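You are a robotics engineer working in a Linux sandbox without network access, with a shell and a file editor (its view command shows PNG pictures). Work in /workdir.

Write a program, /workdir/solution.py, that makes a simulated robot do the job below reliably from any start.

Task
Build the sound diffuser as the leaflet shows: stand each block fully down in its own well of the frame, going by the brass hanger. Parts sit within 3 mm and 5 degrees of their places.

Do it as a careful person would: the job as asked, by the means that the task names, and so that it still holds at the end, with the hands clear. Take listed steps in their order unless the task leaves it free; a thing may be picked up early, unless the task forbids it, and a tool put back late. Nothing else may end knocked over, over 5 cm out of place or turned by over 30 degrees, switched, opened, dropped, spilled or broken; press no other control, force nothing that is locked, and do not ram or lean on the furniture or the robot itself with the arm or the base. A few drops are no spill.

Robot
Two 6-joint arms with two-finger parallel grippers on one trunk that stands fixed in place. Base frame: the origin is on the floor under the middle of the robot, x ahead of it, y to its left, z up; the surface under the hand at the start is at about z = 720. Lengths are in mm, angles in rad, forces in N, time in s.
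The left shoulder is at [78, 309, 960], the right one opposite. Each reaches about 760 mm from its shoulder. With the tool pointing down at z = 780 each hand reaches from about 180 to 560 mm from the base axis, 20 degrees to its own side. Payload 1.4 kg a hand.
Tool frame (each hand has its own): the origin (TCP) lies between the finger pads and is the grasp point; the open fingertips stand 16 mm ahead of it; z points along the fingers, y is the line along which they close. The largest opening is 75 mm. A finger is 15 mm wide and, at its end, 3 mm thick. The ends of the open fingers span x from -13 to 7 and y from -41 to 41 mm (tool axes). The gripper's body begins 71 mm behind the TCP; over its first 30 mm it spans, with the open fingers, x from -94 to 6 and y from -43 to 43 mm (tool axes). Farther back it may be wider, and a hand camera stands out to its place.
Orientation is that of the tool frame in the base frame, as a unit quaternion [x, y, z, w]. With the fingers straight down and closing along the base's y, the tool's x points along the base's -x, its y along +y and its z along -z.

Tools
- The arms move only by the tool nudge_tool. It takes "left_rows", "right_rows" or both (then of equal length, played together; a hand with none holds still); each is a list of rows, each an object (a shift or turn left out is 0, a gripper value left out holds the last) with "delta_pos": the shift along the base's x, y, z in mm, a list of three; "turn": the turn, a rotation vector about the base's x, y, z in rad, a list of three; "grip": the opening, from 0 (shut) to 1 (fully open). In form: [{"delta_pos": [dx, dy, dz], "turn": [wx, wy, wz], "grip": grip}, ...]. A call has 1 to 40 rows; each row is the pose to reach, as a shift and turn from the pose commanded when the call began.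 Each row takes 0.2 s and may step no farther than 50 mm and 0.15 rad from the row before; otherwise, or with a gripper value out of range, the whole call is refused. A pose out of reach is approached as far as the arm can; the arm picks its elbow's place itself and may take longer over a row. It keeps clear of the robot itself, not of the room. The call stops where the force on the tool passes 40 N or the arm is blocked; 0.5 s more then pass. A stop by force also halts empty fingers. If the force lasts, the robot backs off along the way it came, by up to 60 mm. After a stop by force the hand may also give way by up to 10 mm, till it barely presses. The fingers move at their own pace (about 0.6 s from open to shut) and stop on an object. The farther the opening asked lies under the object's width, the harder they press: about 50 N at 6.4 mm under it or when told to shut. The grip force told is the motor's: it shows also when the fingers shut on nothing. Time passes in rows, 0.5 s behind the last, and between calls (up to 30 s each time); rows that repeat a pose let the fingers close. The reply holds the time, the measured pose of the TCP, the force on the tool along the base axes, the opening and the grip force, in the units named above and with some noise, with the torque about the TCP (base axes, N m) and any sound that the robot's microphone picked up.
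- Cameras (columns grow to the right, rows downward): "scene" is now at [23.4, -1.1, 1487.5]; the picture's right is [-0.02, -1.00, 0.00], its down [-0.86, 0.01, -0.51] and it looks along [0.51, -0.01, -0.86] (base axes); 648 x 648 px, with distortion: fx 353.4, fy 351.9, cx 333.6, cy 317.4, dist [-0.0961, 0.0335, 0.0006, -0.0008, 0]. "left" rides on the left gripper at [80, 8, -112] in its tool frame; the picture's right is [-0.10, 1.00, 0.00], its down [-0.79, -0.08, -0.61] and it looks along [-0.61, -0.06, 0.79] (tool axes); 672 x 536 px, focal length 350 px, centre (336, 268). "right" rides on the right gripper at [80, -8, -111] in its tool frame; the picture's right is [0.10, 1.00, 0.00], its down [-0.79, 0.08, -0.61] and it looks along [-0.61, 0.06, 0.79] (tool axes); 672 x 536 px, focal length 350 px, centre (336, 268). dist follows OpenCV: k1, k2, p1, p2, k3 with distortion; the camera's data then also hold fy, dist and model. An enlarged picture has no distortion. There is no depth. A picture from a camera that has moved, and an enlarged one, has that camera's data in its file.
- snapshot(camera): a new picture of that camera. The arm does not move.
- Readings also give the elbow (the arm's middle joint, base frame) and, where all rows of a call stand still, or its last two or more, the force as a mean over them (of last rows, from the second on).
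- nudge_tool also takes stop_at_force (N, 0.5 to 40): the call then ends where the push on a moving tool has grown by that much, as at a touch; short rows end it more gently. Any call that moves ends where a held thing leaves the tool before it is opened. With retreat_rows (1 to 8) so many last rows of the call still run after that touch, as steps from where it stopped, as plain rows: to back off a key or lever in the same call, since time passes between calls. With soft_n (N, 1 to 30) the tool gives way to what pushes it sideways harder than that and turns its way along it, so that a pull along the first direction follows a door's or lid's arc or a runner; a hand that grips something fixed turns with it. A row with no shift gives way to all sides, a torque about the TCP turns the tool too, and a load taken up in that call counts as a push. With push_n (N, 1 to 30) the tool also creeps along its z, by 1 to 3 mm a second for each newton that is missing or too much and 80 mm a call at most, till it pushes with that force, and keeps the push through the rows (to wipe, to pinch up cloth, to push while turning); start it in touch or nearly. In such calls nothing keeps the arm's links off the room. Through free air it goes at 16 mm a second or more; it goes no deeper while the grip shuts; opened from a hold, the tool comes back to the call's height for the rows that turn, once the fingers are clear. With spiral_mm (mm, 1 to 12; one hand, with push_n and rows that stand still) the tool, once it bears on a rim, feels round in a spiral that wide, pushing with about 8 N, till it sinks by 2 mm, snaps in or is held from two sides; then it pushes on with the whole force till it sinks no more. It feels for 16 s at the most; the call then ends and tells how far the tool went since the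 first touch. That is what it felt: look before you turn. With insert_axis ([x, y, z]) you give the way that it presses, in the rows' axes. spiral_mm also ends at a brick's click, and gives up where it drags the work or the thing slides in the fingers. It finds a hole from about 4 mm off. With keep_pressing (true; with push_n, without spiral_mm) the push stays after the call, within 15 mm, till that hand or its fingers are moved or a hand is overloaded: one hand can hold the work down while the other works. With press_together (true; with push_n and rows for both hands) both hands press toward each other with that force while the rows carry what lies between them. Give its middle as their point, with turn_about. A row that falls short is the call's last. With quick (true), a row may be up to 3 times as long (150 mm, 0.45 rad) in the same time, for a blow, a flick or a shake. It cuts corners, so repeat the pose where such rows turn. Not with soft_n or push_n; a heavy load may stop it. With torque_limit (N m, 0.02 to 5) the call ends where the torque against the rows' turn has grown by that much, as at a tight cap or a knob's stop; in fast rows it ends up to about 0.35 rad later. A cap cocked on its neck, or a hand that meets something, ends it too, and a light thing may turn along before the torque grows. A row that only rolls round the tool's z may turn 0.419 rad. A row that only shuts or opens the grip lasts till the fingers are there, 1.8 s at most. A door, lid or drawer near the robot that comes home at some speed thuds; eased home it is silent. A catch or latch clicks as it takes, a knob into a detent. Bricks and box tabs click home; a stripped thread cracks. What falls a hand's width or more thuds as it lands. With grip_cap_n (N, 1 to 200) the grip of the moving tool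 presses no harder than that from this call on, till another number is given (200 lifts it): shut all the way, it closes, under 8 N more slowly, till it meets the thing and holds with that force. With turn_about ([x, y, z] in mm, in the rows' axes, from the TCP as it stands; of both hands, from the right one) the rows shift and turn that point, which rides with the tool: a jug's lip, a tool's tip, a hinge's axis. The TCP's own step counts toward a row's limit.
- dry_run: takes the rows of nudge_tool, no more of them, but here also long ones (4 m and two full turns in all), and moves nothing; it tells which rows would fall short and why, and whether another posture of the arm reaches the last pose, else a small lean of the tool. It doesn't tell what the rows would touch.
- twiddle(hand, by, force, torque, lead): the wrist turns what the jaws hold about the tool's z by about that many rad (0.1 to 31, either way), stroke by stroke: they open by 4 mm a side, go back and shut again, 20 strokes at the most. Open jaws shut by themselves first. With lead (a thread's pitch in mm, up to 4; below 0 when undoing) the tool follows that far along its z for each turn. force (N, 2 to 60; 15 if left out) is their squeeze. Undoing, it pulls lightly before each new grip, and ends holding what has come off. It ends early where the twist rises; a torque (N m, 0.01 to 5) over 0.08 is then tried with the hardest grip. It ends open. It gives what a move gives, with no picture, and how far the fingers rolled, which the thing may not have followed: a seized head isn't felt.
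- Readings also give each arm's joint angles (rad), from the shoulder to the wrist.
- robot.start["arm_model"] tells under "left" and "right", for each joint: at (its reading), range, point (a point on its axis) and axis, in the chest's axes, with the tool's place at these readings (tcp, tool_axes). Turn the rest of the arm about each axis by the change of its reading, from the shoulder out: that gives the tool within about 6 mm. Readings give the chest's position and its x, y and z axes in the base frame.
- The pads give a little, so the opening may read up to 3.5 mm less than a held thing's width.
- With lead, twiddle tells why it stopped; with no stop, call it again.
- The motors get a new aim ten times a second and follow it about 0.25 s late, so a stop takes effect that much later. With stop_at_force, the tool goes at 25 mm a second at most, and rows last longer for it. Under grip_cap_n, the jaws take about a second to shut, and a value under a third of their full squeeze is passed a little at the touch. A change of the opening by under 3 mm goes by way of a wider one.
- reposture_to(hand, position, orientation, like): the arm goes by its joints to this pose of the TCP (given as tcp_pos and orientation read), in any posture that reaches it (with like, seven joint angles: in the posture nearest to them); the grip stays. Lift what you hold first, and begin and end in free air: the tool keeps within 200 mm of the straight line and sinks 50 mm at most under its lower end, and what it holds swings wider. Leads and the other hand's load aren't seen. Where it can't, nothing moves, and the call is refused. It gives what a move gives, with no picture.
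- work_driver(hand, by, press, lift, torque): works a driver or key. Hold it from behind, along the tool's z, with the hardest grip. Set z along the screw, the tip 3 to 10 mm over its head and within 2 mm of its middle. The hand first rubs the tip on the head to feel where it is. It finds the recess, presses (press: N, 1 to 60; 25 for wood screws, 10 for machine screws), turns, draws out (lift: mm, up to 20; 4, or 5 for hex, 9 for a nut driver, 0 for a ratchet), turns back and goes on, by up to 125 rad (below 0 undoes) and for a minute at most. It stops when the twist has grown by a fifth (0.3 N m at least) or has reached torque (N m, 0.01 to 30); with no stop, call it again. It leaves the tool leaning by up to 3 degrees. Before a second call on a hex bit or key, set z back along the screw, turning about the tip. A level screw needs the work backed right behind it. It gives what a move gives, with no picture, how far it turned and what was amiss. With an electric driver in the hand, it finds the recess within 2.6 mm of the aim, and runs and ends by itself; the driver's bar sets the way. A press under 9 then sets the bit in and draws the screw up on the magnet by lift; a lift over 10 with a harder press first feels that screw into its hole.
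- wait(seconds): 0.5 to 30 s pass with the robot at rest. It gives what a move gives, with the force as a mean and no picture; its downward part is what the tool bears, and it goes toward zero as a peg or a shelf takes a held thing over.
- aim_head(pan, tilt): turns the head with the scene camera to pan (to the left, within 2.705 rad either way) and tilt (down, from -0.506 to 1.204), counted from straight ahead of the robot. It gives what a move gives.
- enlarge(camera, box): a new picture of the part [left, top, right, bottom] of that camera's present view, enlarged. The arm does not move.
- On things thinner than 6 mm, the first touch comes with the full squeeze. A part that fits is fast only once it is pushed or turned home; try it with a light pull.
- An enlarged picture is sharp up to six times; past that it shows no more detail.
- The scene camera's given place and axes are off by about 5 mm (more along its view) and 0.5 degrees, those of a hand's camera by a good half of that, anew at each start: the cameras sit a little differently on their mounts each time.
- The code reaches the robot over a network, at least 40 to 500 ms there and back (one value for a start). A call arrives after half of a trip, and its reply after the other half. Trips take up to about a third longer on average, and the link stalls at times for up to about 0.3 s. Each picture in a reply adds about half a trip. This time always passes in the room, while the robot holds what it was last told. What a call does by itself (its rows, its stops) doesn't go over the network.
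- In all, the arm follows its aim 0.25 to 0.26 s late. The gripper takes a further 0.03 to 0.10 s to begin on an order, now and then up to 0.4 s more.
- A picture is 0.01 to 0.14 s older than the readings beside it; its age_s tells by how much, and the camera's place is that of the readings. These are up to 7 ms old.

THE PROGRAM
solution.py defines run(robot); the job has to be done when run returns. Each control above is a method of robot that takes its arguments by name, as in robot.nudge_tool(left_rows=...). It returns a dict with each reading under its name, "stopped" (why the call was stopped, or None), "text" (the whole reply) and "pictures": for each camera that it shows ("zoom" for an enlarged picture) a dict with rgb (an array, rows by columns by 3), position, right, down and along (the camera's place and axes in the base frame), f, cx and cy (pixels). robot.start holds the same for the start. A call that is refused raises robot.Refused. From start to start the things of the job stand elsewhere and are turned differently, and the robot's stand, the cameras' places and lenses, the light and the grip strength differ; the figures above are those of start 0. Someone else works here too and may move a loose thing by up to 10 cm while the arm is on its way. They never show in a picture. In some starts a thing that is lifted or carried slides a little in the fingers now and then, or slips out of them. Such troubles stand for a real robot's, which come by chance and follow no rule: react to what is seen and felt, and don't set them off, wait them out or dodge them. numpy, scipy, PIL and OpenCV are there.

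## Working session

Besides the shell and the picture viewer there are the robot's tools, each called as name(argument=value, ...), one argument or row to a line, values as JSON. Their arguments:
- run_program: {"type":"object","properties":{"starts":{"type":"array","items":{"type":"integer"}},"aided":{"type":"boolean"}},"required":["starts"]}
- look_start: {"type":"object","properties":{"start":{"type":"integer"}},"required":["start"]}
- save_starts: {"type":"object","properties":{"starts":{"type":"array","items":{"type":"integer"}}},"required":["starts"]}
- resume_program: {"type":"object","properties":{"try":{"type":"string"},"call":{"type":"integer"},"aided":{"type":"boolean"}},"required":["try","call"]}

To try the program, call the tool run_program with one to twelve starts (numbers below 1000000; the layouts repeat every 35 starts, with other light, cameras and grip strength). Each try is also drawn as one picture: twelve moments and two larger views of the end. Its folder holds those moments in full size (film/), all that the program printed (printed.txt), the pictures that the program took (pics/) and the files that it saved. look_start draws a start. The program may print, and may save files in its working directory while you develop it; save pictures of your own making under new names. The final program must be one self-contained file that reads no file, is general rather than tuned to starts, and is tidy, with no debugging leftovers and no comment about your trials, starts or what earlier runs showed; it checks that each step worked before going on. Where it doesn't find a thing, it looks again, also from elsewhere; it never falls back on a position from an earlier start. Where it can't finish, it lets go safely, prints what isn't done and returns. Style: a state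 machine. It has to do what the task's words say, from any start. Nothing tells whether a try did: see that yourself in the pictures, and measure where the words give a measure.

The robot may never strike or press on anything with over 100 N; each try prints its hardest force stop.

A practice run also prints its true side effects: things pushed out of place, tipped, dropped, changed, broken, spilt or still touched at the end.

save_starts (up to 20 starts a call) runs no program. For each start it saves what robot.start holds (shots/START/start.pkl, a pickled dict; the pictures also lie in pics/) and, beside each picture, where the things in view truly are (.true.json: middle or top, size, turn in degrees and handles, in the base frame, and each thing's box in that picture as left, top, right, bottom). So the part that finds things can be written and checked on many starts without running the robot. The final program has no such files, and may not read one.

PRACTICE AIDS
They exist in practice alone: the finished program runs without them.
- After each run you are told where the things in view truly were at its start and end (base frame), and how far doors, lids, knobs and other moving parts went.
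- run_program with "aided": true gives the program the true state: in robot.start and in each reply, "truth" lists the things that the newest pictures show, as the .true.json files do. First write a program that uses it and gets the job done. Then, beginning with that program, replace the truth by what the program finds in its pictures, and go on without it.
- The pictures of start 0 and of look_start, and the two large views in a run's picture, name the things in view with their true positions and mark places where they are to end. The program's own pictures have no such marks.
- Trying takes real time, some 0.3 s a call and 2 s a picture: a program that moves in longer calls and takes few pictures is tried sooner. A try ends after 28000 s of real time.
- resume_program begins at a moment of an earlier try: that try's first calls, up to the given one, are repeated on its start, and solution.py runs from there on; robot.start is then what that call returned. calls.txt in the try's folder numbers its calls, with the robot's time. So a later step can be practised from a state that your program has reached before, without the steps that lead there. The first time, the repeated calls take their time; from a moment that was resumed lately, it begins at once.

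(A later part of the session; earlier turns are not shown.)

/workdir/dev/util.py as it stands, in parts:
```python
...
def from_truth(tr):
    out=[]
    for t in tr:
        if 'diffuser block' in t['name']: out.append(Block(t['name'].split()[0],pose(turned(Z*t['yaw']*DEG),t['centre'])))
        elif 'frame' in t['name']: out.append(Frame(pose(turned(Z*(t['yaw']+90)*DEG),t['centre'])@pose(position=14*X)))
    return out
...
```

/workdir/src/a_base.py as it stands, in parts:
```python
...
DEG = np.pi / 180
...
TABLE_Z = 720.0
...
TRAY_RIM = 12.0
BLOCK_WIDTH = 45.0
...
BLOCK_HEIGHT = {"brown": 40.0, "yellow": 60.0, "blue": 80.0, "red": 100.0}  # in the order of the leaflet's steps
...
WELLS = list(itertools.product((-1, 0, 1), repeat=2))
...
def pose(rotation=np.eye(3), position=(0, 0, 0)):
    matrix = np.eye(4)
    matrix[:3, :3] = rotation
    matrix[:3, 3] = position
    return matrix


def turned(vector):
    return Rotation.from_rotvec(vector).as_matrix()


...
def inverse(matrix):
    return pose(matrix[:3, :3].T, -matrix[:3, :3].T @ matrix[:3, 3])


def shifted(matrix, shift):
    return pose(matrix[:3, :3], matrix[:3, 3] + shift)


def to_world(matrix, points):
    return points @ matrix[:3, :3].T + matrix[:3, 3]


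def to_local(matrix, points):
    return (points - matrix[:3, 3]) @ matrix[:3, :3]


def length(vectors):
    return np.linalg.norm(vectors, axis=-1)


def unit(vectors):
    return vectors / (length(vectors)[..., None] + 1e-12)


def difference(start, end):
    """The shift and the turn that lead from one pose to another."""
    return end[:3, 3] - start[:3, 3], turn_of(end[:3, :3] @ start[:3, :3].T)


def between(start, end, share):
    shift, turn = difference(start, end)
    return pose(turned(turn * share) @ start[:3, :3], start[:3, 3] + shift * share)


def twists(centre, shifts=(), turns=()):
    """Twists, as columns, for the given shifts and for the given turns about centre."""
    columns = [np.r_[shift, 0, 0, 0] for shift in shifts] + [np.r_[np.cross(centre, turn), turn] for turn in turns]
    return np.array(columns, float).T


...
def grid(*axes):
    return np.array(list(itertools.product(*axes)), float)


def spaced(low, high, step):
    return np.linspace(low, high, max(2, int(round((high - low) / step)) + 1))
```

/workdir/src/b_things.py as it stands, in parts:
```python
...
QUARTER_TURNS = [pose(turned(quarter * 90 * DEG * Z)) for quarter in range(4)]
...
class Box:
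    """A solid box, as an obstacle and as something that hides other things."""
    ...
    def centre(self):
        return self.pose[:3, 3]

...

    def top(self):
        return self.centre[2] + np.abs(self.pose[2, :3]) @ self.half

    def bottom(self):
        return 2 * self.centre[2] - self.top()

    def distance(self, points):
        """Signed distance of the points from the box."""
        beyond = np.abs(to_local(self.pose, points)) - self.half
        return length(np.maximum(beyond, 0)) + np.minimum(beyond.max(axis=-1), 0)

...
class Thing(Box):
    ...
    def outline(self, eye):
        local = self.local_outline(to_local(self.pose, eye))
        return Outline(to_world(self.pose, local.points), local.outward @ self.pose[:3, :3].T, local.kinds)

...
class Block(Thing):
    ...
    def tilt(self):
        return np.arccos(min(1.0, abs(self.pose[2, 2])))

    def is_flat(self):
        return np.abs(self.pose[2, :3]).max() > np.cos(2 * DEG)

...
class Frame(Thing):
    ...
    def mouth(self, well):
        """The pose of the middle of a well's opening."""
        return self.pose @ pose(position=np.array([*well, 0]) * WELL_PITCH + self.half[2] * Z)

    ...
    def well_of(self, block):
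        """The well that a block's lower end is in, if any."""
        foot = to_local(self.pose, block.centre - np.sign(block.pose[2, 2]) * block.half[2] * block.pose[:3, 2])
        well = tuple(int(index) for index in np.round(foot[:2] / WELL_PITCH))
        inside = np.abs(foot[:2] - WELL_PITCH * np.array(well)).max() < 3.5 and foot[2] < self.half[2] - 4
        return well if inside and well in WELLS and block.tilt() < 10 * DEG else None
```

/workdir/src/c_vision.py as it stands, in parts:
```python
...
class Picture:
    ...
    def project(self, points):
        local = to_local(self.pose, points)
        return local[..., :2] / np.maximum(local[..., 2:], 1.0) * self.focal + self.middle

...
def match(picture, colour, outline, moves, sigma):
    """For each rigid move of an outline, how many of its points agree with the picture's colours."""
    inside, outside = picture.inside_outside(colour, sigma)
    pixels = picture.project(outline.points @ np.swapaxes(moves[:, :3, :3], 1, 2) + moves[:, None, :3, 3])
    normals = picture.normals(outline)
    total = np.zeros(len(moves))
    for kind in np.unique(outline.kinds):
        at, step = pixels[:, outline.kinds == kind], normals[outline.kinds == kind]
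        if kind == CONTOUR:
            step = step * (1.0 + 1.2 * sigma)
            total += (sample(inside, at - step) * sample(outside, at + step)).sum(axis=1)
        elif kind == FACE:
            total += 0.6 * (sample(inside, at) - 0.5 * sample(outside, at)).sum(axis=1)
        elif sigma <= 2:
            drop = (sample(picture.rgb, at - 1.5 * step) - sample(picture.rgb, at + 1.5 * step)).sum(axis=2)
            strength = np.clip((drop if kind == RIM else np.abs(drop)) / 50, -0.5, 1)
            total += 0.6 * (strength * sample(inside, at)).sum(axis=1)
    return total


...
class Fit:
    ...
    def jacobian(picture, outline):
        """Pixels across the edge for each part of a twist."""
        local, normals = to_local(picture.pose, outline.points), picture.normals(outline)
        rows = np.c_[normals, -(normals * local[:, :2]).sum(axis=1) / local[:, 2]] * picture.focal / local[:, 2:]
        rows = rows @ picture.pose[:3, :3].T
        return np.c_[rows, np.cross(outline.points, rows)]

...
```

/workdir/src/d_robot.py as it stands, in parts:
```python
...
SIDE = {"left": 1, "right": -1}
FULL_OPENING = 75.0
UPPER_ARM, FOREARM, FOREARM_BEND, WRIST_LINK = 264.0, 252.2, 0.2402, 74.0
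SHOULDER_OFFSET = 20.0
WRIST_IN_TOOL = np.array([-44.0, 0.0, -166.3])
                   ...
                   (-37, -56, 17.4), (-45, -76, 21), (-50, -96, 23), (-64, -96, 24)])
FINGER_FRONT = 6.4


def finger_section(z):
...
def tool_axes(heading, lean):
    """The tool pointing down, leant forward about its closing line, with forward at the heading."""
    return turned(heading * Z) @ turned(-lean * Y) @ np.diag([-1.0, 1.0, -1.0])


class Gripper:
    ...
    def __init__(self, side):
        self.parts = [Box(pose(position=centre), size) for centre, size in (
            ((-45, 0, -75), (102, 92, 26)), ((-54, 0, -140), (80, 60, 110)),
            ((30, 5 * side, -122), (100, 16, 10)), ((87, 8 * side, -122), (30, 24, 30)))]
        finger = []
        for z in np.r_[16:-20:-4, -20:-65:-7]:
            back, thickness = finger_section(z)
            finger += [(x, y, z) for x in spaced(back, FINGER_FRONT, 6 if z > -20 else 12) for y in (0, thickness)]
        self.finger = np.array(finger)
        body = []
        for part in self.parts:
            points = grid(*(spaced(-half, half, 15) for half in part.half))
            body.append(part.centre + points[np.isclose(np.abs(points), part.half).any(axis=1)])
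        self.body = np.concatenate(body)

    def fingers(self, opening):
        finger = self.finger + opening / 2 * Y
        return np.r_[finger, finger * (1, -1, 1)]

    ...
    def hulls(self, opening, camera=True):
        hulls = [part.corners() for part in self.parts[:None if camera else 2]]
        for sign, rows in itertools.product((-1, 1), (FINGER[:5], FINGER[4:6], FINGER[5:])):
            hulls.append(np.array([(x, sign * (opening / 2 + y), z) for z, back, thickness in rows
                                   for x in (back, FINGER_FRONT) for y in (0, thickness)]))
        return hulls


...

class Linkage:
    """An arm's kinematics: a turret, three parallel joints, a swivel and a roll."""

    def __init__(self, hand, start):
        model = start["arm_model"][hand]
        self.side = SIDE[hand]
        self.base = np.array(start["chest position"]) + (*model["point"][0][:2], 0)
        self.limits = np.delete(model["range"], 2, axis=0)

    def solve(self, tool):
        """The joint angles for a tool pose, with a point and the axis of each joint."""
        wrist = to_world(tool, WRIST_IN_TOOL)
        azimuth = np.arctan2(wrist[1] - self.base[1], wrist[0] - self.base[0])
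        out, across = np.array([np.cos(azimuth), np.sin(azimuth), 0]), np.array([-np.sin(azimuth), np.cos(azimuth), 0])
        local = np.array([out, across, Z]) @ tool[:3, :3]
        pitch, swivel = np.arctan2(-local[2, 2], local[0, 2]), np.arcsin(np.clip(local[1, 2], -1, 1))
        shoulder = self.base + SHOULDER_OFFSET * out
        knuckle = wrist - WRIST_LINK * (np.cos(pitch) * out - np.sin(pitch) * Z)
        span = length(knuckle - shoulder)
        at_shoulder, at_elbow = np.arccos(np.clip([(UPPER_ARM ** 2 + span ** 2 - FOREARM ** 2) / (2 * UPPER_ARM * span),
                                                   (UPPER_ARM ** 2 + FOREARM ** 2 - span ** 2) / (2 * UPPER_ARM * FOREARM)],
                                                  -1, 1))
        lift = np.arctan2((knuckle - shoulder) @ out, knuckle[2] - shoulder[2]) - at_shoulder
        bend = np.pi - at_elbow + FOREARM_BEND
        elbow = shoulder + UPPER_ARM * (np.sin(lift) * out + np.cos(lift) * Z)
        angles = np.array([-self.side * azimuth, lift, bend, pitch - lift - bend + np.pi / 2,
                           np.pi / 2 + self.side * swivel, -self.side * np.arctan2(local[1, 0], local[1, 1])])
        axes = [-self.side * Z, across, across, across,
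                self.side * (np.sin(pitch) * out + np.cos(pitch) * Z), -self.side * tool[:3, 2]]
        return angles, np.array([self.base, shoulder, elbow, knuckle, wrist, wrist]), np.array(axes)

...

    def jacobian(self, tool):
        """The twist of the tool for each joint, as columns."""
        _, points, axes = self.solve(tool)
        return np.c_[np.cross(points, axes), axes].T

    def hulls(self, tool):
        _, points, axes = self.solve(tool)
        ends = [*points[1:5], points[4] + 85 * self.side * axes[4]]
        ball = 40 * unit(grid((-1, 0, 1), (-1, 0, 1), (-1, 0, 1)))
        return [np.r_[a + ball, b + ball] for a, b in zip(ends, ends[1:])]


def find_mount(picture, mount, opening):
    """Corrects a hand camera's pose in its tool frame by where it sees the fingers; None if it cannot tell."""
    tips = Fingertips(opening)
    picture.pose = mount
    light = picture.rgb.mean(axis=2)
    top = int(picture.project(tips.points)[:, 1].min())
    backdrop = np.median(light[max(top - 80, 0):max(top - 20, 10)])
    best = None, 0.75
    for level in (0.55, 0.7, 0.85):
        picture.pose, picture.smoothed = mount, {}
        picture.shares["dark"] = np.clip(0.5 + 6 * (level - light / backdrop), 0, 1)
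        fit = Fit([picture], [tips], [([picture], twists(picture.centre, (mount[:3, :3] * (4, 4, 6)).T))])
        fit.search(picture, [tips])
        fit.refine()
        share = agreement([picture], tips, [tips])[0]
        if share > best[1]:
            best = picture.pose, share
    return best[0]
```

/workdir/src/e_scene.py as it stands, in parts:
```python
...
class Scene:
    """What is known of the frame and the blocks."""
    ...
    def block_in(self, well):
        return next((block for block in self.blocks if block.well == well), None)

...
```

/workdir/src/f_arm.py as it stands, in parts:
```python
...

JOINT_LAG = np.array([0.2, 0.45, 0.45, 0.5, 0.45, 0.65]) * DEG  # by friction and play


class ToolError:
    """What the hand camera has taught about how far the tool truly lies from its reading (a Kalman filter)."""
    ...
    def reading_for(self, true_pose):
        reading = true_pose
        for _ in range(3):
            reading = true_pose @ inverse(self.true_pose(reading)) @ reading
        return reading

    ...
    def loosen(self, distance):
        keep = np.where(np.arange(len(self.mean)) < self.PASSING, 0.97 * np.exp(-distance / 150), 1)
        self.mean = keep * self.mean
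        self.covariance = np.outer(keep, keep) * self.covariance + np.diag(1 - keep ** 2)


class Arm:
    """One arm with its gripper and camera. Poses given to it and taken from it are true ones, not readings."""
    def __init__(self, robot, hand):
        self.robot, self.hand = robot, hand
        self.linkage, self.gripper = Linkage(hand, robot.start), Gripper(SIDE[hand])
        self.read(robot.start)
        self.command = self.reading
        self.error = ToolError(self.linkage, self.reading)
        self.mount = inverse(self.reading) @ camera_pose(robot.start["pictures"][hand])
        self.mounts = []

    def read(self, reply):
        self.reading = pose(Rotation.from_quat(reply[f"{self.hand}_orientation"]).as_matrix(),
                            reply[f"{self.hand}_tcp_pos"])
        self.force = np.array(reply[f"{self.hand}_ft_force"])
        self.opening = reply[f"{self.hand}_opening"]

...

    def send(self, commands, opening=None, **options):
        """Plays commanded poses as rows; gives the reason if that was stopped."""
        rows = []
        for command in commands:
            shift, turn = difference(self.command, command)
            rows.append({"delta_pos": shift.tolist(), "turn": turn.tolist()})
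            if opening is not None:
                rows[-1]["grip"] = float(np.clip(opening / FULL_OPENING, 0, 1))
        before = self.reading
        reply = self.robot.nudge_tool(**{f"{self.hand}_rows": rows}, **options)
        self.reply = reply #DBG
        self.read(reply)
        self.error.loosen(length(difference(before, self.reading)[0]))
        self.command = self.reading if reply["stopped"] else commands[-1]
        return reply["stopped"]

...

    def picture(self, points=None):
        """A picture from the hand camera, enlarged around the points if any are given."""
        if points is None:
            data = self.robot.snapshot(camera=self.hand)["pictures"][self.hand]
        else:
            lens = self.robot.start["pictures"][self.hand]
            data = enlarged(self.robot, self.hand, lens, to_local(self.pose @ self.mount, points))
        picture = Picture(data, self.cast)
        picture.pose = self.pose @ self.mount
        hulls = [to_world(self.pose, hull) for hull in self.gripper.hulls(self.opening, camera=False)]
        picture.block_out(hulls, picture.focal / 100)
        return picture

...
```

```bash
cd /workdir && python3 - <<'E'
p='src/a_base.py';s=open(p).read()
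s=s.replace('''def to_world(matrix, points):
    return points @ matrix[:3, :3].T + matrix[:3, 3]
''','''def to_world(matrix, points):
    return points @ matrix[:3, :3].T + matrix[:3, 3]


def at_each(matrices, points):
    """The points as placed by each of several poses."""
    return points @ np.swapaxes(matrices[:, :3, :3], 1, 2) + matrices[:, None, :3, 3]
''')
a=s.index('def between');b=s.index('def twists')
s=s[:a]+s[b:]
open(p,'w').write(s)

p='src/c_vision.py';s=open(p).read()
s=s.replace('picture.project(outline.points @ np.swapaxes(moves[:, :3, :3], 1, 2) + moves[:, None, :3, 3])','picture.project(at_each(moves, outline.points))')
open(p,'w').write(s)

p='src/d_robot.py';s=open(p).read()
s=s.replace('''FINGER_FRONT = 6.4
''','''FINGER_FRONT = 6.4
TOOL_DOWN = np.diag([-1.0, 1.0, -1.0])
''')
s=s.replace('''@ np.diag([-1.0, 1.0, -1.0])
''','''@ TOOL_DOWN


def between(start, end, shares):
    """Tool poses on the straight way between two; the heading never passes through backward."""
    shares = np.asarray(shares)[:, None]
    first, last = Rotation.from_matrix([start[:3, :3] @ TOOL_DOWN, end[:3, :3] @ TOOL_DOWN]).as_euler("ZYX")
    poses = np.tile(np.eye(4), (len(shares), 1, 1))
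    poses[:, :3, :3] = Rotation.from_euler("ZYX", first + shares * (last - first)).as_matrix() @ TOOL_DOWN
    poses[:, :3, 3] = start[:3, 3] + shares * (end - start)[:3, 3]
    return poses
''')
a=s.index('    def solve(self, tool)');b=s.index('    def jacobian(self, tool)')
s=s[:a]+'''    def angles(self, tool):
        """The joint angles for a tool pose, or for each of several."""
        x, y, z = np.moveaxis(tool[..., :3, :3] @ WRIST_IN_TOOL + tool[..., :3, 3] - self.base, -1, 0)
        azimuth = np.arctan2(y, x)
        local = turned(-azimuth[..., None] * Z) @ tool[..., :3, :3]
        pitch, swivel = np.arctan2(-local[..., 2, 2], local[..., 0, 2]), np.arcsin(np.clip(local[..., 1, 2], -1, 1))
        out, up = np.hypot(x, y) - SHOULDER_OFFSET - WRIST_LINK * np.cos(pitch), z + WRIST_LINK * np.sin(pitch)
        lift = np.arctan2(out, up) - corner_angle(UPPER_ARM, np.hypot(out, up), FOREARM)
        bend = np.pi + FOREARM_BEND - corner_angle(UPPER_ARM, FOREARM, np.hypot(out, up))
        return np.stack([-self.side * azimuth, lift, bend, pitch - lift - bend + np.pi / 2, np.pi / 2 + self.side * swivel,
                         -self.side * np.arctan2(local[..., 1, 0], local[..., 1, 1])], axis=-1)

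    def room(self, tool):
        """The least angle that a joint has left at a tool pose; a straight elbow counts as an end."""
        angles = self.angles(tool)
        to_ends = np.minimum(angles - self.limits[:, 0], self.limits[:, 1] - angles).min(axis=-1)
        return np.minimum(to_ends, 0.35 * (angles[..., 2] - FOREARM_BEND) - 0.03)

    def solve(self, tool):
        """The joint angles for a tool pose, with a point and the axis of each joint."""
        angles = self.angles(tool)
        out, across, _ = turned(-self.side * angles[0] * Z).T
        wrist_link = turned(angles[1:4].sum() * across) @ Z
        shoulder, wrist = self.base + SHOULDER_OFFSET * out, to_world(tool, WRIST_IN_TOOL)
        points = [self.base, shoulder, shoulder + UPPER_ARM * turned(angles[1] * across) @ Z,
                  wrist - WRIST_LINK * wrist_link, wrist, wrist]
        axes = [-self.side * Z, across, across, across, self.side * np.cross(wrist_link, across), -self.side * tool[:3, 2]]
        return angles, np.array(points), np.array(axes)

'''+s[b:]
a=s.index('\n    def hulls(self, tool)');b=s.index('\n\ndef find_mount')
s=s[:a]+s[b:]
s=s.replace('class Linkage:','''def corner_angle(first, second, opposite):
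    """A triangle's angle between two of its sides."""
    return np.arccos(np.clip((first ** 2 + second ** 2 - opposite ** 2) / (2 * first * second), -1, 1))


class Linkage:''')
open(p,'w').write(s)

p='src/b_things.py';s=open(p).read()
s=s.replace('''    def top(self):''','''    def surface(self, step):
        points = grid(*(spaced(-half, half, step) for half in self.half))
        return to_world(self.pose, points[np.isclose(np.abs(points), self.half).any(axis=1)])

    def top(self):''')
s=s.replace('''    def is_flat(self):''','''    def foot(self):
        """The middle of its lower end."""
        return self.centre - np.sign(self.pose[2, 2]) * self.half[2] * self.pose[:3, 2]

    def is_flat(self):''')
s=s.replace('block.centre - np.sign(block.pose[2, 2]) * block.half[2] * block.pose[:3, 2])','block.foot())')
open(p,'w').write(s)
p='src/d_robot.py';s=open(p).read()
a=s.index('        body = []');b=s.index('    def fingers')
s=s[:a]+'        self.body = np.concatenate([part.surface(18) for part in self.parts])\n\n'+s[b:]
open(p,'w').write(s)

p='src/f_arm.py';s=open(p).read()
s=s.replace('''JOINT_LAG = np.array([0.2, 0.45, 0.45, 0.5, 0.45, 0.65]) * DEG  # by friction and play


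''','')
a=s.index('    def send(');b=s.index('    def picture(')
s=s[:a]+'''    def reaches(self, tool):
        return self.linkage.room(self.error.reading_for(tool)) > 0.04

    def drawn_in(self, tool):
        """A pose brought nearer to the shoulder, if it needs that to be in reach."""
        inward = unit((self.linkage.base - tool[:3, 3]) * (1, 1, 0))
        nearer = (shifted(tool, inward * distance) for distance in range(0, 100, 5))
        return next(filter(self.reaches, nearer), tool)

    def send(self, commands, opening=None, **options):
        """Plays commanded poses as rows; gives the reason if that was stopped."""
        rows = []
        for command in commands:
            shift, turn = difference(self.command, command)
            rows.append({"delta_pos": shift.tolist(), "turn": turn.tolist()})
            if opening is not None:
                rows[-1]["grip"] = float(np.clip(opening / FULL_OPENING, 0, 1))
        before = self.reading
        reply = self.robot.nudge_tool(**{f"{self.hand}_rows": rows}, **options)
        self.read(reply)
        note_move(self, reply, commands) #DBG
        self.error.loosen(length(difference(before, self.reading)[0]))
        if self.load:
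            self.load.pose = self.pose @ inverse(self.grasp)
        if reply["stopped"]:
            way = np.concatenate([between(start, end, np.linspace(0, 1, 30))
                                  for start, end in zip([self.command, *commands], commands)])
            self.command = way[length((way - self.reading)[:, :3] * (30, 30, 30, 1)).sum(axis=1).argmin()]
        else:
            self.command = commands[-1]
        return reply["stopped"]

    def move(self, *waypoints, step=30.0, trim=0.6, **options):
        """Goes in straight lines through the waypoints; gives the reason if it was stopped.

        The arm comes to rest off its command. trim is the share of that which later moves make up for.
        """
        commands = [self.command]
        for waypoint in waypoints:
            start, end = commands[-1], self.error.reading_for(waypoint)
            shift, turn = difference(*between(start, end, (0.45, 0.55)))
            count = int(10 * max(length(shift) / step, length(turn) / 0.11)) + 1
            commands.extend(between(start, end, np.arange(1, count + 1) / count))
        commands = commands[1:] + commands[-1:]
        for first in range(0, len(commands), 40):
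            stopped = self.send(commands[first:first + 40], **options)
            if stopped:
                return stopped
        self.command = between(self.command, self.reading, [trim])[0]
        return None

    def grip(self, opening):
        self.send([self.command], opening)

    def holds_block(self):
        return abs(self.opening - BLOCK_WIDTH) < 4.5

'''+s[b:]
s=s.replace('''        self.mounts = []
''','''        self.mounts, self.cast = [], None
        self.load, self.grasp = None, None  # the held block, and the tool's pose in that block's axes
''')
open(p,'w').write(s)
E
cat > src/g_plan.py <<'E'


# ---------------------------------------------------------------- planning

SAFE_LEVEL = TABLE_Z + 135  # above everything that stands on the table or in the frame
RELEASE_OPENING = BLOCK_WIDTH + 9
SYMMETRIES = np.array([turn @ pose(turned(flip * X)) for flip in (0, np.pi) for turn in QUARTER_TURNS])


def clearance(tools, points, obstacles, enough=30.0):
    """For each tool pose, the least distance from some points of the tool to the obstacles."""
    placed = at_each(tools, points)
    gaps = np.full(placed.shape[:2], enough)
    for box in obstacles:
        reach = length(box.half) + enough
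        near = placed[..., 2] < box.top() + enough
        for axis in (0, 1):
            near &= np.abs(placed[..., axis] - box.centre[axis]) < reach
        gaps[near] = np.minimum(gaps[near], box.distance(placed[near]))
    return gaps.min(axis=1)


def shortfall(values, wanted, least):
    """A cost that grows from 0 to 1 as values fall from wanted to least, and is endless below that."""
    return np.where(values < least, np.inf, np.maximum(wanted - values, 0) / (wanted - least))


def bulk(arm):
    """Points on the hand and on what it holds, in tool axes."""
    points = arm.gripper.points(arm.opening if arm.load else FULL_OPENING)
    return np.r_[points, to_local(arm.pose, arm.load.surface(12))] if arm.load else points


def raised(arm, tool, level):
    """A tool pose, lifted until no part of the hand or its load is below a level."""
    return shifted(tool, max(0.0, level - to_world(tool, bulk(arm))[:, 2].min()) * Z)


def route(arm, goal, obstacles, lowest):
    """Waypoints up, across and down to a goal, no higher than the obstacles call for."""
    for level in np.arange(lowest, SAFE_LEVEL + 100, 8):
        ends = [arm.drawn_in(raised(arm, tool, level)) for tool in (arm.pose, goal)]
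        if clearance(between(*ends, np.linspace(0, 1, 40)), bulk(arm), obstacles).min() > 20:
            break
    return [*ends, goal]


def viewpoint(arm, point, swing=0.0):
    """A high tool pose whose camera faces a point, from the shoulder's side or swung round the point."""
    offset = point - arm.linkage.base
    heading = np.arctan2(offset[1], offset[0]) + swing
    for back in range(70, 600, 15):
        lean = np.clip(np.arctan2(back + 110, 280) - 38 * DEG, 0, 30 * DEG)
        position = point * (1, 1, 0) - back * turned(heading * Z) @ X + (SAFE_LEVEL + 55) * Z
        tool = pose(tool_axes(heading, lean), position)
        if arm.linkage.room(tool) > 0.15 and 220 < position[0] < 600:
            return tool
    return None


def grasps_of(block):
    """Tool poses, in a block's axes, that take it near its upper end or in its middle, with their costs."""
    depths = sorted({5.0, 8.0, 13.0, 20.0, block.half[2]})
    leans, depths, offsets = grid(np.arange(-90, 90, 5) * DEG, depths, (-9, 0, 9)).T
    tools = np.array([pose(tool_axes(0, lean), (offset, 0, block.half[2] - depth))
                      for lean, depth, offset in zip(leans, depths, offsets)])
    return tools, 1.2 * ((np.minimum(depths, 32) - 20) / 15) ** 2 + 0.08 * np.abs(offsets)


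class Berth:
    """A pose in which a block stands or could stand, with the best way for each arm and grasp to serve it."""

    def __init__(self, block, place, obstacles, well=None):
        self.box, self.obstacles, self.well = Box(place, 2 * block.half), obstacles, well

    def serve(self, arm, grasps, slack=0.0):
        """For each grasp: the cost, the block's pose, and how far above that the fingers have to let go."""
        places = self.box.pose @ SYMMETRIES
        tools = places[:, None] @ grasps
        above = tools + np.outer(np.r_[Z, 0], (0, 0, 0, 70))
        room = np.minimum(arm.linkage.room(tools), arm.linkage.room(above))
        costs = 2 * shortfall(room, 0.24, 0.1 - 0.02 * slack) ** 2
        costs += ((np.arcsin(np.clip(-tools[..., 2, 0], -1, 1)) - 12 * DEG) / (36 * DEG)) ** 2
        costs += 0.15 * arm.linkage.angles(tools)[..., 5] ** 2
        costs[(tools[..., 2, 2] > -0.2) | (np.abs(tools[..., 2, 1]) > 0.72)] = np.inf
        drops, usable = np.zeros(costs.shape), np.isfinite(costs)
        crowding, drops[usable] = self.crowding(arm.gripper, tools[usable], slack)
        costs[usable] += crowding
        best, each = costs.argmin(axis=0), np.arange(len(grasps))
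        return costs[best, each], places[best], drops[best, each]

    def crowding(self, gripper, tools, slack):
        """The cost of what is near the hand at each tool pose, and the height from which the block must drop."""
        fingers = gripper.fingers(RELEASE_OPENING if self.well else BLOCK_WIDTH)
        gaps, drops = clearance(tools, fingers, self.obstacles), np.zeros(len(tools))
        if self.well:
            tools = tools.copy()
            for _ in range(6):
                tight = gaps < 1.5
                drops[tight] += 2
                tools[tight, 2, 3] += 2
                gaps[tight] = clearance(tools[tight], fingers, self.obstacles, 2.0)
            costs = 0.6 * shortfall(-drops, 0, -8 - slack)
        else:
            costs = 3 * shortfall(gaps, 18, 4.5 - slack) ** 2
            costs += shortfall(at_each(tools, fingers)[..., 2].min(axis=1), TABLE_Z + TRAY_RIM + 4, self.box.bottom() + 3)
        floor = at_each(tools, gripper.body)[..., 2].min(axis=1) - TABLE_Z - TRAY_RIM + 4
        body_gaps = np.minimum(clearance(tools, gripper.body, self.obstacles), floor)
        return costs + 2 * shortfall(body_gaps, 22, 6 - slack) ** 2, drops

    def is_free(self):
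        """Whether the block can come down into this place."""
        column = np.array([shifted(self.box.pose, height * Z) for height in (0, 40, 80)])
        loose = [thing for thing in self.obstacles if isinstance(thing, Block) and not thing.well]
        return clearance(column, to_local(self.box.pose, self.box.surface(10)), loose).min() > 3


class Transfer:
    """One arm takes a block with a grasp (the tool's pose in the block's axes) from one pose to another."""

    def __init__(self, arm, block, grasp, source, target, well, drop, cost):
        self.arm, self.block, self.grasp, self.source, self.target = arm, block, grasp, source, target
        self.well, self.drop, self.cost = well, drop, cost


class Planner:
    """Finds the next transfer for a block: into its well if it can be, or else by way of the bare table."""

    EXTRA_TRANSFER = 2.5

    def __init__(self, arms, scene, block, bare_spots):
        self.arms, self.scene, self.block = arms, scene, block
        self.obstacles = [thing for thing in scene.things if thing is not block]
        self.grasps, self.grasp_costs = grasps_of(block)
        self.source = Berth(block, block.pose, self.obstacles)
        self.bare_spots, self.served = bare_spots, {}

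    def serve(self, berth, arm):
        if (berth, arm) not in self.served:
            self.served[berth, arm] = berth.serve(arm, self.grasps)
        return self.served[berth, arm]

    def link(self, source, target):
        """The best transfer between two berths, if there is one."""
        holder = next((arm for arm in self.arms if arm.load is self.block), None)
        if holder and source is self.source:
            (cost,), (place,), (drop,) = target.serve(holder, holder.grasp[None], slack=2.0)
            usable = np.isfinite(cost) and holder.reaches(place @ holder.grasp)
            return Transfer(holder, self.block, holder.grasp, None, place, target.well, drop, cost) if usable else None
        found = []
        for arm in self.arms:
            take_costs, sources, _ = self.serve(source, arm)
            if np.isinf(take_costs).all():
                continue
            put_costs, targets, drops = self.serve(target, arm)
            costs = take_costs + put_costs + self.grasp_costs
            for k in np.argsort(costs)[:min(30, np.isfinite(costs).sum())]:
                if all(arm.reaches(shifted(place @ self.grasps[k], lift * Z))
                       for place in (sources[k], targets[k]) for lift in (0, 50)):
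                    found.append(Transfer(arm, self.block, self.grasps[k], sources[k], targets[k], target.well,
                                          drops[k], costs[k]))
                    break
        return cheapest(found)

    def spots(self, near, count):
        """Some roomy places on the bare table, well apart and as near to a point as may be."""
        spots = self.bare_spots
        room = np.min([thing.distance(spots + 20 * Z) for thing in self.obstacles], axis=0)
        costs = length((spots - near)[:, :2]) + 150 * shortfall(room, 110, 58)
        for _ in range(count):
            if np.isinf(costs).all():
                return
            spot = spots[costs.argmin()]
            costs[length(spots - spot) < 70] = np.inf
            yield spot

    def resting(self, spot, rotation):
        place = pose(rotation, spot + np.abs(rotation[2]) @ self.block.half * Z)
        return Berth(self.block, place, self.obstacles)

    def standing(self, near, count):
        return [self.resting(spot, turned(yaw * DEG * Z)) for spot in self.spots(near, count) for yaw in (0, 45)]

    def by_way_of(self, berth, onward):
        """The transfer to a berth from which one of the onward berths can be served, at the cost of both."""
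        first = self.link(self.source, berth)
        second = first and cheapest(self.link(berth, target) for target in onward)
        if second:
            first.cost += second.cost + self.EXTRA_TRANSFER
        return second and first

    def to_well(self, well):
        seat = Berth(self.block, self.scene.frame.seat(well, self.block.colour), self.obstacles, well)
        if not seat.is_free():
            return None
        direct = self.link(self.source, seat)
        if direct and (direct.cost < 4 + self.EXTRA_TRANSFER or direct.source is None):
            return direct
        if all(np.isinf(self.serve(seat, arm)[0]).all() for arm in self.arms):
            return None
        relays = [self.by_way_of(berth, [seat]) for berth in self.standing(np.array([350, 0, TABLE_Z]), 3)]
        return cheapest([direct, *relays]) or (self.stand_up() if self.block.tilt() > 30 * DEG else None)

    def stand_up(self):
        """Stands a lying block on the table, or else lays it where an arm can do so."""
        upright, turned_round = [], []
        for arm in self.arms:
            for spot in self.spots(arm.linkage.base + (250, -130 * arm.linkage.side, 0), 2):
                offset = spot - arm.linkage.base
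                outward = turned(np.arctan2(offset[1], offset[0]) * Z)
                # A squat block may be let go on its edge: it settles on its end.
                leans = (0, 20 * DEG) if self.block.half[2] < self.block.half[0] else (0,)
                berths = [self.resting(spot, outward @ turned(lean * Y)) for lean in leans]
                upright += [self.link(self.source, berth) for berth in berths]
                turned_round.append(self.by_way_of(self.resting(spot, outward @ turned(90 * DEG * Y)), berths))
        return cheapest(upright + turned_round)

    def aside(self):
        """Takes the block to a place where it is in nobody's way."""
        berths = [berth for arm in self.arms for berth in self.standing(arm.linkage.base + 240 * X, 2)]
        moves = [self.link(self.source, berth) for berth in berths if length(berth.box.centre - self.block.centre) > 60]
        return cheapest(moves) or (self.stand_up() if self.block.tilt() > 30 * DEG else None)


def cheapest(transfers):
    return min(filter(None, transfers), key=lambda transfer: transfer.cost, default=None)
E
cat > dev/t11.py <<'E'
exec(open('/workdir/dev/util.py').read())
import json
class R: pass
def load(s):
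    r=R();r.start=pickle.load(open(f'/workdir/shots/{s}/start.pkl','rb'))
    if s in S: tr=pickle.load(open(f'/workdir/runs/005_start{s}/log.pkl','rb'))['truth']
    else:
        tr={}
        for f in glob.glob(f'/workdir/shots/{s}/pics/*.true.json'):
            for t in json.load(open(f))['things']: tr[t['name'],tuple(t['centre'])]=t
        tr=list(tr.values())
    th=from_truth(tr);sc=Scene();sc.frame=next((t for t in th if t.colour=='wood'),None);sc.blocks=[t for t in th if t.colour!='wood']
    return [Arm(r,h) for h in SIDE],sc
PLAN={(-1, -1): 'brown', (-1, 0): 'red', (-1, 1): 'yellow', (0, -1): 'yellow', (0, 0): 'blue', (0, 1): 'brown', (1, -1): 'blue', (1, 0): 'yellow', (1, 1): 'red'}
bare=grid(spaced(290,390,10),spaced(-450,450,10),[TABLE_Z])
def desc(t):
    g=t.grasp;return '%s%s(l%d d%d x%d dr%d c%.1f)'%(t.arm.hand[0].upper(),'' if t.well else '>',round(np.arcsin(-g[2,0])/DEG),t.block.half[2]-g[2,3],g[0,3],t.drop,t.cost)
if __name__=='__main__':
  for s in [int(a) for a in sys.argv[1:]]:
    arms,sc=load(s);t0=time.time();out=[]
    if not sc.frame or len(sc.blocks)<9: print(s,'incomplete');continue
    for col in BLOCK_HEIGHT:
        for it in range(8):
            wells=[w for w in WELLS if PLAN[w]==col and not sc.block_in(w)]
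            if not wells:break
            w=max(wells,key=lambda w:sc.frame.mouth(w)[0,3])
            t=cheapest(Planner(arms,sc,b,bare).to_well(w) for b in sc.loose if b.colour==col)
            if not t: 
                out.append(col+' FAIL');b=[b for b in sc.loose if b.colour==col][0];b.pose=sc.frame.seat(w,col);b.well=w;continue
            out.append(col[:2]+desc(t));t.block.pose=t.target;t.block.well=t.well
    print(s,'%.0fs'%(time.time()-t0),' '.join(out),flush=True)
E
export OMP_NUM_THREADS=1 OPENBLAS_NUM_THREADS=1; (python3 dev/t11.py 0 1 2 3 4 5 6 7 8 9 > /tmp/a.txt 2>&1 &  python3 dev/t11.py 10 11 12 13 14 15 16 17 18 19 > /tmp/b.txt 2>&1; wait); cat /tmp/a.txt /tmp/b.txt
```

```text
Traceback (most recent call last):
  File "/workdir/dev/t11.py", line 27, in <module>
    t=cheapest(Planner(arms,sc,b,bare).to_well(w) for b in sc.loose if b.colour==col)
  File "/workdir/src/g_plan.py", line 226, in cheapest
    return min(filter(None, transfers), key=lambda transfer: transfer.cost, default=None)
  File "/workdir/dev/t11.py", line 27, in <genexpr>
    t=cheapest(Planner(arms,sc,b,bare).to_well(w) for b in sc.loose if b.colour==col)
               ~~~~~~~~~~~~~~~~~~~~~~~~~~~~~~~^^^
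  File "/workdir/src/g_plan.py", line 196, in to_well
    direct = self.link(self.source, seat)
  File "/workdir/src/g_plan.py", line 152, in link
    take_costs, sources, _ = self.serve(source, arm)
                             ~~~~~~~~~~^^^^^^^^^^^^^
  File "/workdir/src/g_plan.py", line 140, in serve
    self.served[berth, arm] = berth.serve(arm, self.grasps)
                              ~~~~~~~~~~~^^^^^^^^^^^^^^^^^^
  File "/workdir/src/g_plan.py", line 81, in serve
    room = np.minimum(arm.linkage.room(tools), arm.linkage.room(above))
                      ~~~~~~~~~~~~~~~~^^^^^^^
  File "/workdir/src/d_robot.py", line 117, in room
    angles = self.angles(tool)
  File "/workdir/src/d_robot.py", line 107, in angles
    local = turned(-azimuth[..., None] * Z) @ tool[..., :3, :3]
            ~~~~~~^^^^^^^^^^^^^^^^^^^^^^^^^
  File "/workdir/src/a_base.py", line 44, in turned
    return Rotation.from_rotvec(vector).as_matrix()
           ~~~~~~~~~~~~~~~~~~~~^^^^^^^^
  File "scipy/spatial/transform/_rotation.pyx", line 1280, in scipy.spatial.transform._rotation.Rotation.from_rotvec
ValueError: Expected `rot_vec` to have shape (3,) or (N, 3), got (8, 432, 3)
Traceback (most recent call last):
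  File "/workdir/dev/t11.py", line 27, in <module>
    t=cheapest(Planner(arms,sc,b,bare).to_well(w) for b in sc.loose if b.colour==col)
  File "/workdir/src/g_plan.py", line 226, in cheapest
    return min(filter(None, transfers), key=lambda transfer: transfer.cost, default=None)
  File "/workdir/dev/t11.py", line 27, in <genexpr>
    t=cheapest(Planner(arms,sc,b,bare).to_well(w) for b in sc.loose if b.colour==col)
               ~~~~~~~~~~~~~~~~~~~~~~~~~~~~~~~^^^
  File "/workdir/src/g_plan.py", line 196, in to_well
    direct = self.link(self.source, seat)
  File "/workdir/src/g_plan.py", line 152, in link
    take_costs, sources, _ = self.serve(source, arm)
                             ~~~~~~~~~~^^^^^^^^^^^^^
  File "/workdir/src/g_plan.py", line 140, in serve
    self.served[berth, arm] = berth.serve(arm, self.grasps)
                              ~~~~~~~~~~~^^^^^^^^^^^^^^^^^^
  File "/workdir/src/g_plan.py", line 81, in serve
    room = np.minimum(arm.linkage.room(tools), arm.linkage.room(above))
                      ~~~~~~~~~~~~~~~~^^^^^^^
  File "/workdir/src/d_robot.py", line 117, in room
    angles = self.angles(tool)
  File "/workdir/src/d_robot.py", line 107, in angles
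    local = turned(-azimuth[..., None] * Z) @ tool[..., :3, :3]
            ~~~~~~^^^^^^^^^^^^^^^^^^^^^^^^^
  File "/workdir/src/a_base.py", line 44, in turned
    return Rotation.from_rotvec(vector).as_matrix()
           ~~~~~~~~~~~~~~~~~~~~^^^^^^^^
  File "scipy/spatial/transform/_rotation.pyx", line 1280, in scipy.spatial.transform._rotation.Rotation.from_rotvec
ValueError: Expected `rot_vec` to have shape (3,) or (N, 3), got (8, 432, 3)
```

```bash
cd /workdir && python3 - <<'E'
p='src/d_robot.py';s=open(p).read()
s=s.replace('''        local = turned(-azimuth[..., None] * Z) @ tool[..., :3, :3]
        pitch, swivel = np.arctan2(-local[..., 2, 2], local[..., 0, 2]), np.arcsin(np.clip(local[..., 1, 2], -1, 1))
''','''        # The tool's axes seen from above: their real parts point outward, their imaginary parts across.
        flat = (tool[..., 0, :3] + 1j * tool[..., 1, :3]) * np.exp(-1j * azimuth)[..., None]
        pitch, swivel = np.arctan2(-tool[..., 2, 2], flat[..., 2].real), np.arcsin(np.clip(flat[..., 2].imag, -1, 1))
        roll = np.arctan2(flat[..., 0].imag, flat[..., 1].imag)
''')
s=s.replace('''pitch - lift - bend + np.pi / 2, np.pi / 2 + self.side * swivel,
                         -self.side * np.arctan2(local[..., 1, 0], local[..., 1, 1])], axis=-1)''','''pitch - lift - bend + np.pi / 2,
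                         np.pi / 2 + self.side * swivel, -self.side * roll], axis=-1)''')
open(p,'w').write(s)
E
cat > dev/both.sh <<'E'
export OMP_NUM_THREADS=1 OPENBLAS_NUM_THREADS=1; (python3 $1 0 1 2 3 4 5 6 7 8 9 > /tmp/a.txt 2>&1 &  python3 $1 10 11 12 13 14 15 16 17 18 19 > /tmp/b.txt 2>&1; wait); tail -n 12 /tmp/a.txt; grep -q Traceback /tmp/a.txt || tail -n 12 /tmp/b.txt
E
bash dev/both.sh dev/t11.py; python3 - <<'E'
exec(open('/workdir/dev/util.py').read())
st=pickle.load(open('/workdir/shots/0/start.pkl','rb'));old={};exec(open('/workdir/runs/009_start0/solution.py').read(),old)
T=pose(tool_axes(.3,.4)@turned(.1*X),(400,-50,800))
for h in SIDE: print(np.abs(Linkage(h,st).jacobian(T)-old['Linkage'](h,st).jacobian(T)).max())
E
```

```text
0 6s brL(l40 d8 x0 dr4 c2.5) brR(l45 d8 x0 dr4 c2.8) yeR(l25 d20 x0 dr0 c0.3) yeR(l40 d20 x0 dr0 c1.3) yeL(l30 d20 x0 dr0 c0.8) blR(l20 d8 x0 dr8 c1.9) blL(l55 d8 x0 dr4 c4.2) reR(l30 d20 x0 dr0 c0.5) reL(l45 d20 x0 dr0 c2.3)
1 3s brR(l20 d8 x0 dr6 c1.5) brR(l25 d8 x0 dr6 c1.6) yeR(l30 d20 x0 dr0 c0.5) yeR(l20 d20 x0 dr0 c0.1) yeL(l35 d20 x0 dr0 c1.1) blR(l30 d8 x0 dr8 c2.2) blL(l50 d8 x0 dr6 c3.7) reR(l35 d20 x0 dr0 c0.8) reL(l45 d8 x0 dr6 c3.0)
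2 6s brR(l15 d8 x0 dr6 c1.4) brR(l5 d8 x0 dr4 c1.3) yeR(l20 d20 x0 dr0 c0.2) yeR(l25 d20 x0 dr0 c0.3) yeR(l30 d20 x0 dr0 c0.5) blR(l20 d8 x0 dr8 c1.7) blR(l60 d8 x0 dr4 c4.8) reR(l30 d20 x0 dr0 c0.5) reR(l45 d20 x0 dr0 c1.7)
3 3s brR(l45 d8 x0 dr4 c2.9) brR(l30 d8 x0 dr6 c1.9) yeR(l50 d8 x0 dr6 c3.7) yeR(l55 d13 x0 dr0 c4.6) yeL(l50 d20 x0 dr0 c2.6) blR(l35 d8 x0 dr8 c2.4) blL(l60 d8 x0 dr4 c5.3) reR(l45 d20 x0 dr0 c1.8) reL(l50 d8 x0 dr6 c3.9)
4 3s brL(l40 d8 x0 dr4 c2.4) brR(l20 d8 x0 dr6 c1.5) yeR(l45 d20 x0 dr0 c1.9) yeR(l40 d20 x0 dr0 c1.7) yeL(l30 d20 x0 dr0 c1.7) blR(l45 d8 x0 dr6 c3.0) blL(l50 d8 x0 dr6 c3.8) reL(l50 d20 x0 dr0 c2.8) reR(l30 d20 x0 dr0 c0.5)
5 5s brR(l25 d8 x0 dr6 c1.8) brR(l30 d8 x-9 dr6 c2.5) yeR(l30 d20 x0 dr0 c0.7) yeR(l35 d13 x0 dr0 c2.0) yeL(l25 d20 x0 dr0 c0.4) blR(l30 d8 x0 dr8 c2.6) blL(l45 d8 x0 dr6 c3.5) reR(l40 d20 x0 dr0 c1.4) reL(l40 d20 x0 dr0 c1.3)
6 5s brL(l25 d8 x0 dr6 c1.6) brR(l5 d8 x0 dr4 c1.2) yeR(l25 d20 x0 dr0 c0.4) yeR(l25 d20 x0 dr0 c0.6) yeL(l25 d13 x0 dr0 c1.2) blR(l20 d8 x0 dr8 c1.6) blL(l35 d8 x0 dr8 c2.3) reR(l35 d20 x0 dr0 c1.1) reL(l30 d20 x0 dr0 c0.6)
7 6s brR(l25 d8 x0 dr6 c1.7) brR(l30 d5 x-9 dr2 c4.2) yeR(l30 d20 x0 dr0 c0.6) yeR(l35 d13 x0 dr0 c2.0) yeL(l35 d20 x0 dr0 c1.1) blR(l30 d5 x0 dr4 c2.2) blR(l55 d8 x0 dr4 c4.4) reR(l35 d20 x0 dr0 c1.1) reL(l55 d20 x0 dr0 c3.0)
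8 4s brR(l30 d8 x0 dr6 c1.9) brR(l15 d8 x0 dr6 c1.4) yeR(l35 d8 x0 dr8 c2.4) yeR(l40 d20 x0 dr0 c1.5) yeL(l45 d13 x0 dr0 c2.8) blR(l20 d8 x0 dr8 c1.6) blL(l55 d8 x0 dr4 c4.4) reR(l30 d20 x0 dr0 c0.6) reL(l55 d20 x0 dr0 c3.1)
9 5s brL(l35 d8 x0 dr6 c2.1) brR(l40 d5 x0 dr2 c4.2) yeR(l40 d20 x0 dr0 c1.3) yeR(l50 d20 x0 dr0 c2.3) yeL(l35 d20 x0 dr0 c1.1) blR(l35 d8 x0 dr8 c2.7) blL(l45 d8 x0 dr6 c3.2) reR(l45 d20 x0 dr0 c2.2) reL(l35 d20 x0 dr0 c1.1)
10 5s brR(l25 d8 x0 dr6 c1.6) brR(l10 d8 x0 dr6 c1.4) yeR(l40 d20 x0 dr0 c1.7) yeR(l25 d20 x0 dr0 c0.3) yeR(l35 d13 x0 dr0 c2.2) blR(l15 d8 x0 dr8 c1.5) blL(l50 d8 x0 dr6 c3.9) reR(l20 d20 x0 dr0 c0.2) reL(l40 d8 x0 dr6 c2.7)
11 4s brR(l25 d8 x0 dr6 c1.7) brR(l35 d8 x0 dr6 c2.2) yeR(l30 d20 x0 dr0 c0.6) yeR(l35 d20 x0 dr0 c0.9) yeL(l20 d20 x0 dr0 c0.4) blR(l25 d8 x0 dr8 c1.7) blL(l40 d8 x0 dr6 c2.5) reR(l40 d20 x0 dr0 c1.3) reL(l30 d20 x0 dr0 c0.6)
12 6s brR(l20 d8 x0 dr6 c1.5) brR(l20 d8 x0 dr6 c1.6) yeR(l25 d20 x0 dr0 c0.5) yeR(l35 d20 x0 dr0 c1.0) yeL(l30 d13 x0 dr0 c1.4) blR(l25 d8 x0 dr8 c1.8) blL(l55 d8 x0 dr4 c4.0) reR(l30 d20 x0 dr0 c0.6) reL(l45 d20 x0 dr0 c1.8)
13 4s brR(l25 d8 x0 dr6 c1.7) brR(l5 d8 x0 dr4 c2.0) yeR(l35 d20 x0 dr0 c0.9) yeR(l20 d20 x0 dr0 c0.1) yeR(l40 d20 x0 dr0 c1.3) blR(l35 d5 x0 dr4 c2.7) blL(l65 d5 x0 dr0 c5.9) reR(l40 d20 x0 dr0 c1.2) reL(l55 d20 x0 dr0 c3.4)
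14 8s brR(l20 d8 x0 dr6 c1.4) brR(l5 d8 x0 dr4 c1.2) yeR(l30 d20 x0 dr0 c0.5) yeR(l50 d20 x0 dr0 c2.5) yeL(l50 d5 x9 dr0 c9.1) blR(l25 d8 x0 dr8 c1.7) blL(l60 d8 x0 dr4 c5.0) reR(l35 d20 x0 dr0 c0.8) reL(l55 d20 x0 dr0 c3.0)
15 5s brR(l15 d8 x0 dr6 c1.4) brR(l5 d8 x0 dr4 c1.3) yeR(l25 d20 x0 dr0 c0.3) yeR(l25 d20 x0 dr0 c0.4) yeR(l40 d20 x0 dr0 c1.3) blR(l20 d8 x0 dr8 c1.8) blR(l50 d8 x0 dr6 c3.5) reR(l30 d20 x0 dr0 c0.5) reR(l50 d20 x0 dr0 c2.7)
16 incomplete
17 3s brR(l45 d8 x0 dr4 c2.9) brR(l25 d8 x0 dr6 c1.7) yeR(l35 d20 x0 dr0 c1.1) yeR(l35 d20 x0 dr0 c0.9) yeR(l35 d20 x0 dr0 c1.0) blR(l30 d8 x0 dr8 c2.4) blL(l45 d8 x0 dr6 c3.1) reR(l45 d20 x0 dr0 c1.7) reR(l55 d20 x0 dr0 c2.9)
18 6s brL(l45 d8 x0 dr4 c2.9) brR(l30 d5 x-9 dr2 c4.2) yeR(l50 d20 x0 dr0 c2.8) yeR(l35 d20 x0 dr0 c0.9) yeL(l35 d13 x0 dr0 c1.6) blL>(l20 d20 x0 dr0 c6.0) blR(l45 d8 x0 dr6 c3.4) blR(l40 d5 x0 dr4 c5.8) reL(l55 d20 x0 dr0 c3.4) reR(l30 d20 x0 dr0 c0.8)
19 7s brR(l20 d8 x0 dr6 c1.5) brR(l30 d5 x0 dr2 c2.1) yeR(l30 d20 x0 dr0 c0.5) yeR(l30 d20 x0 dr0 c0.7) yeL(l30 d20 x9 dr0 c4.3) blR(l25 d5 x0 dr4 c2.2) blR(l55 d8 x0 dr4 c4.4) reR(l35 d20 x0 dr0 c0.9) reL(l50 d20 x0 dr0 c2.6)
1.1368683772161603e-13
2.2737367544323206e-13
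```

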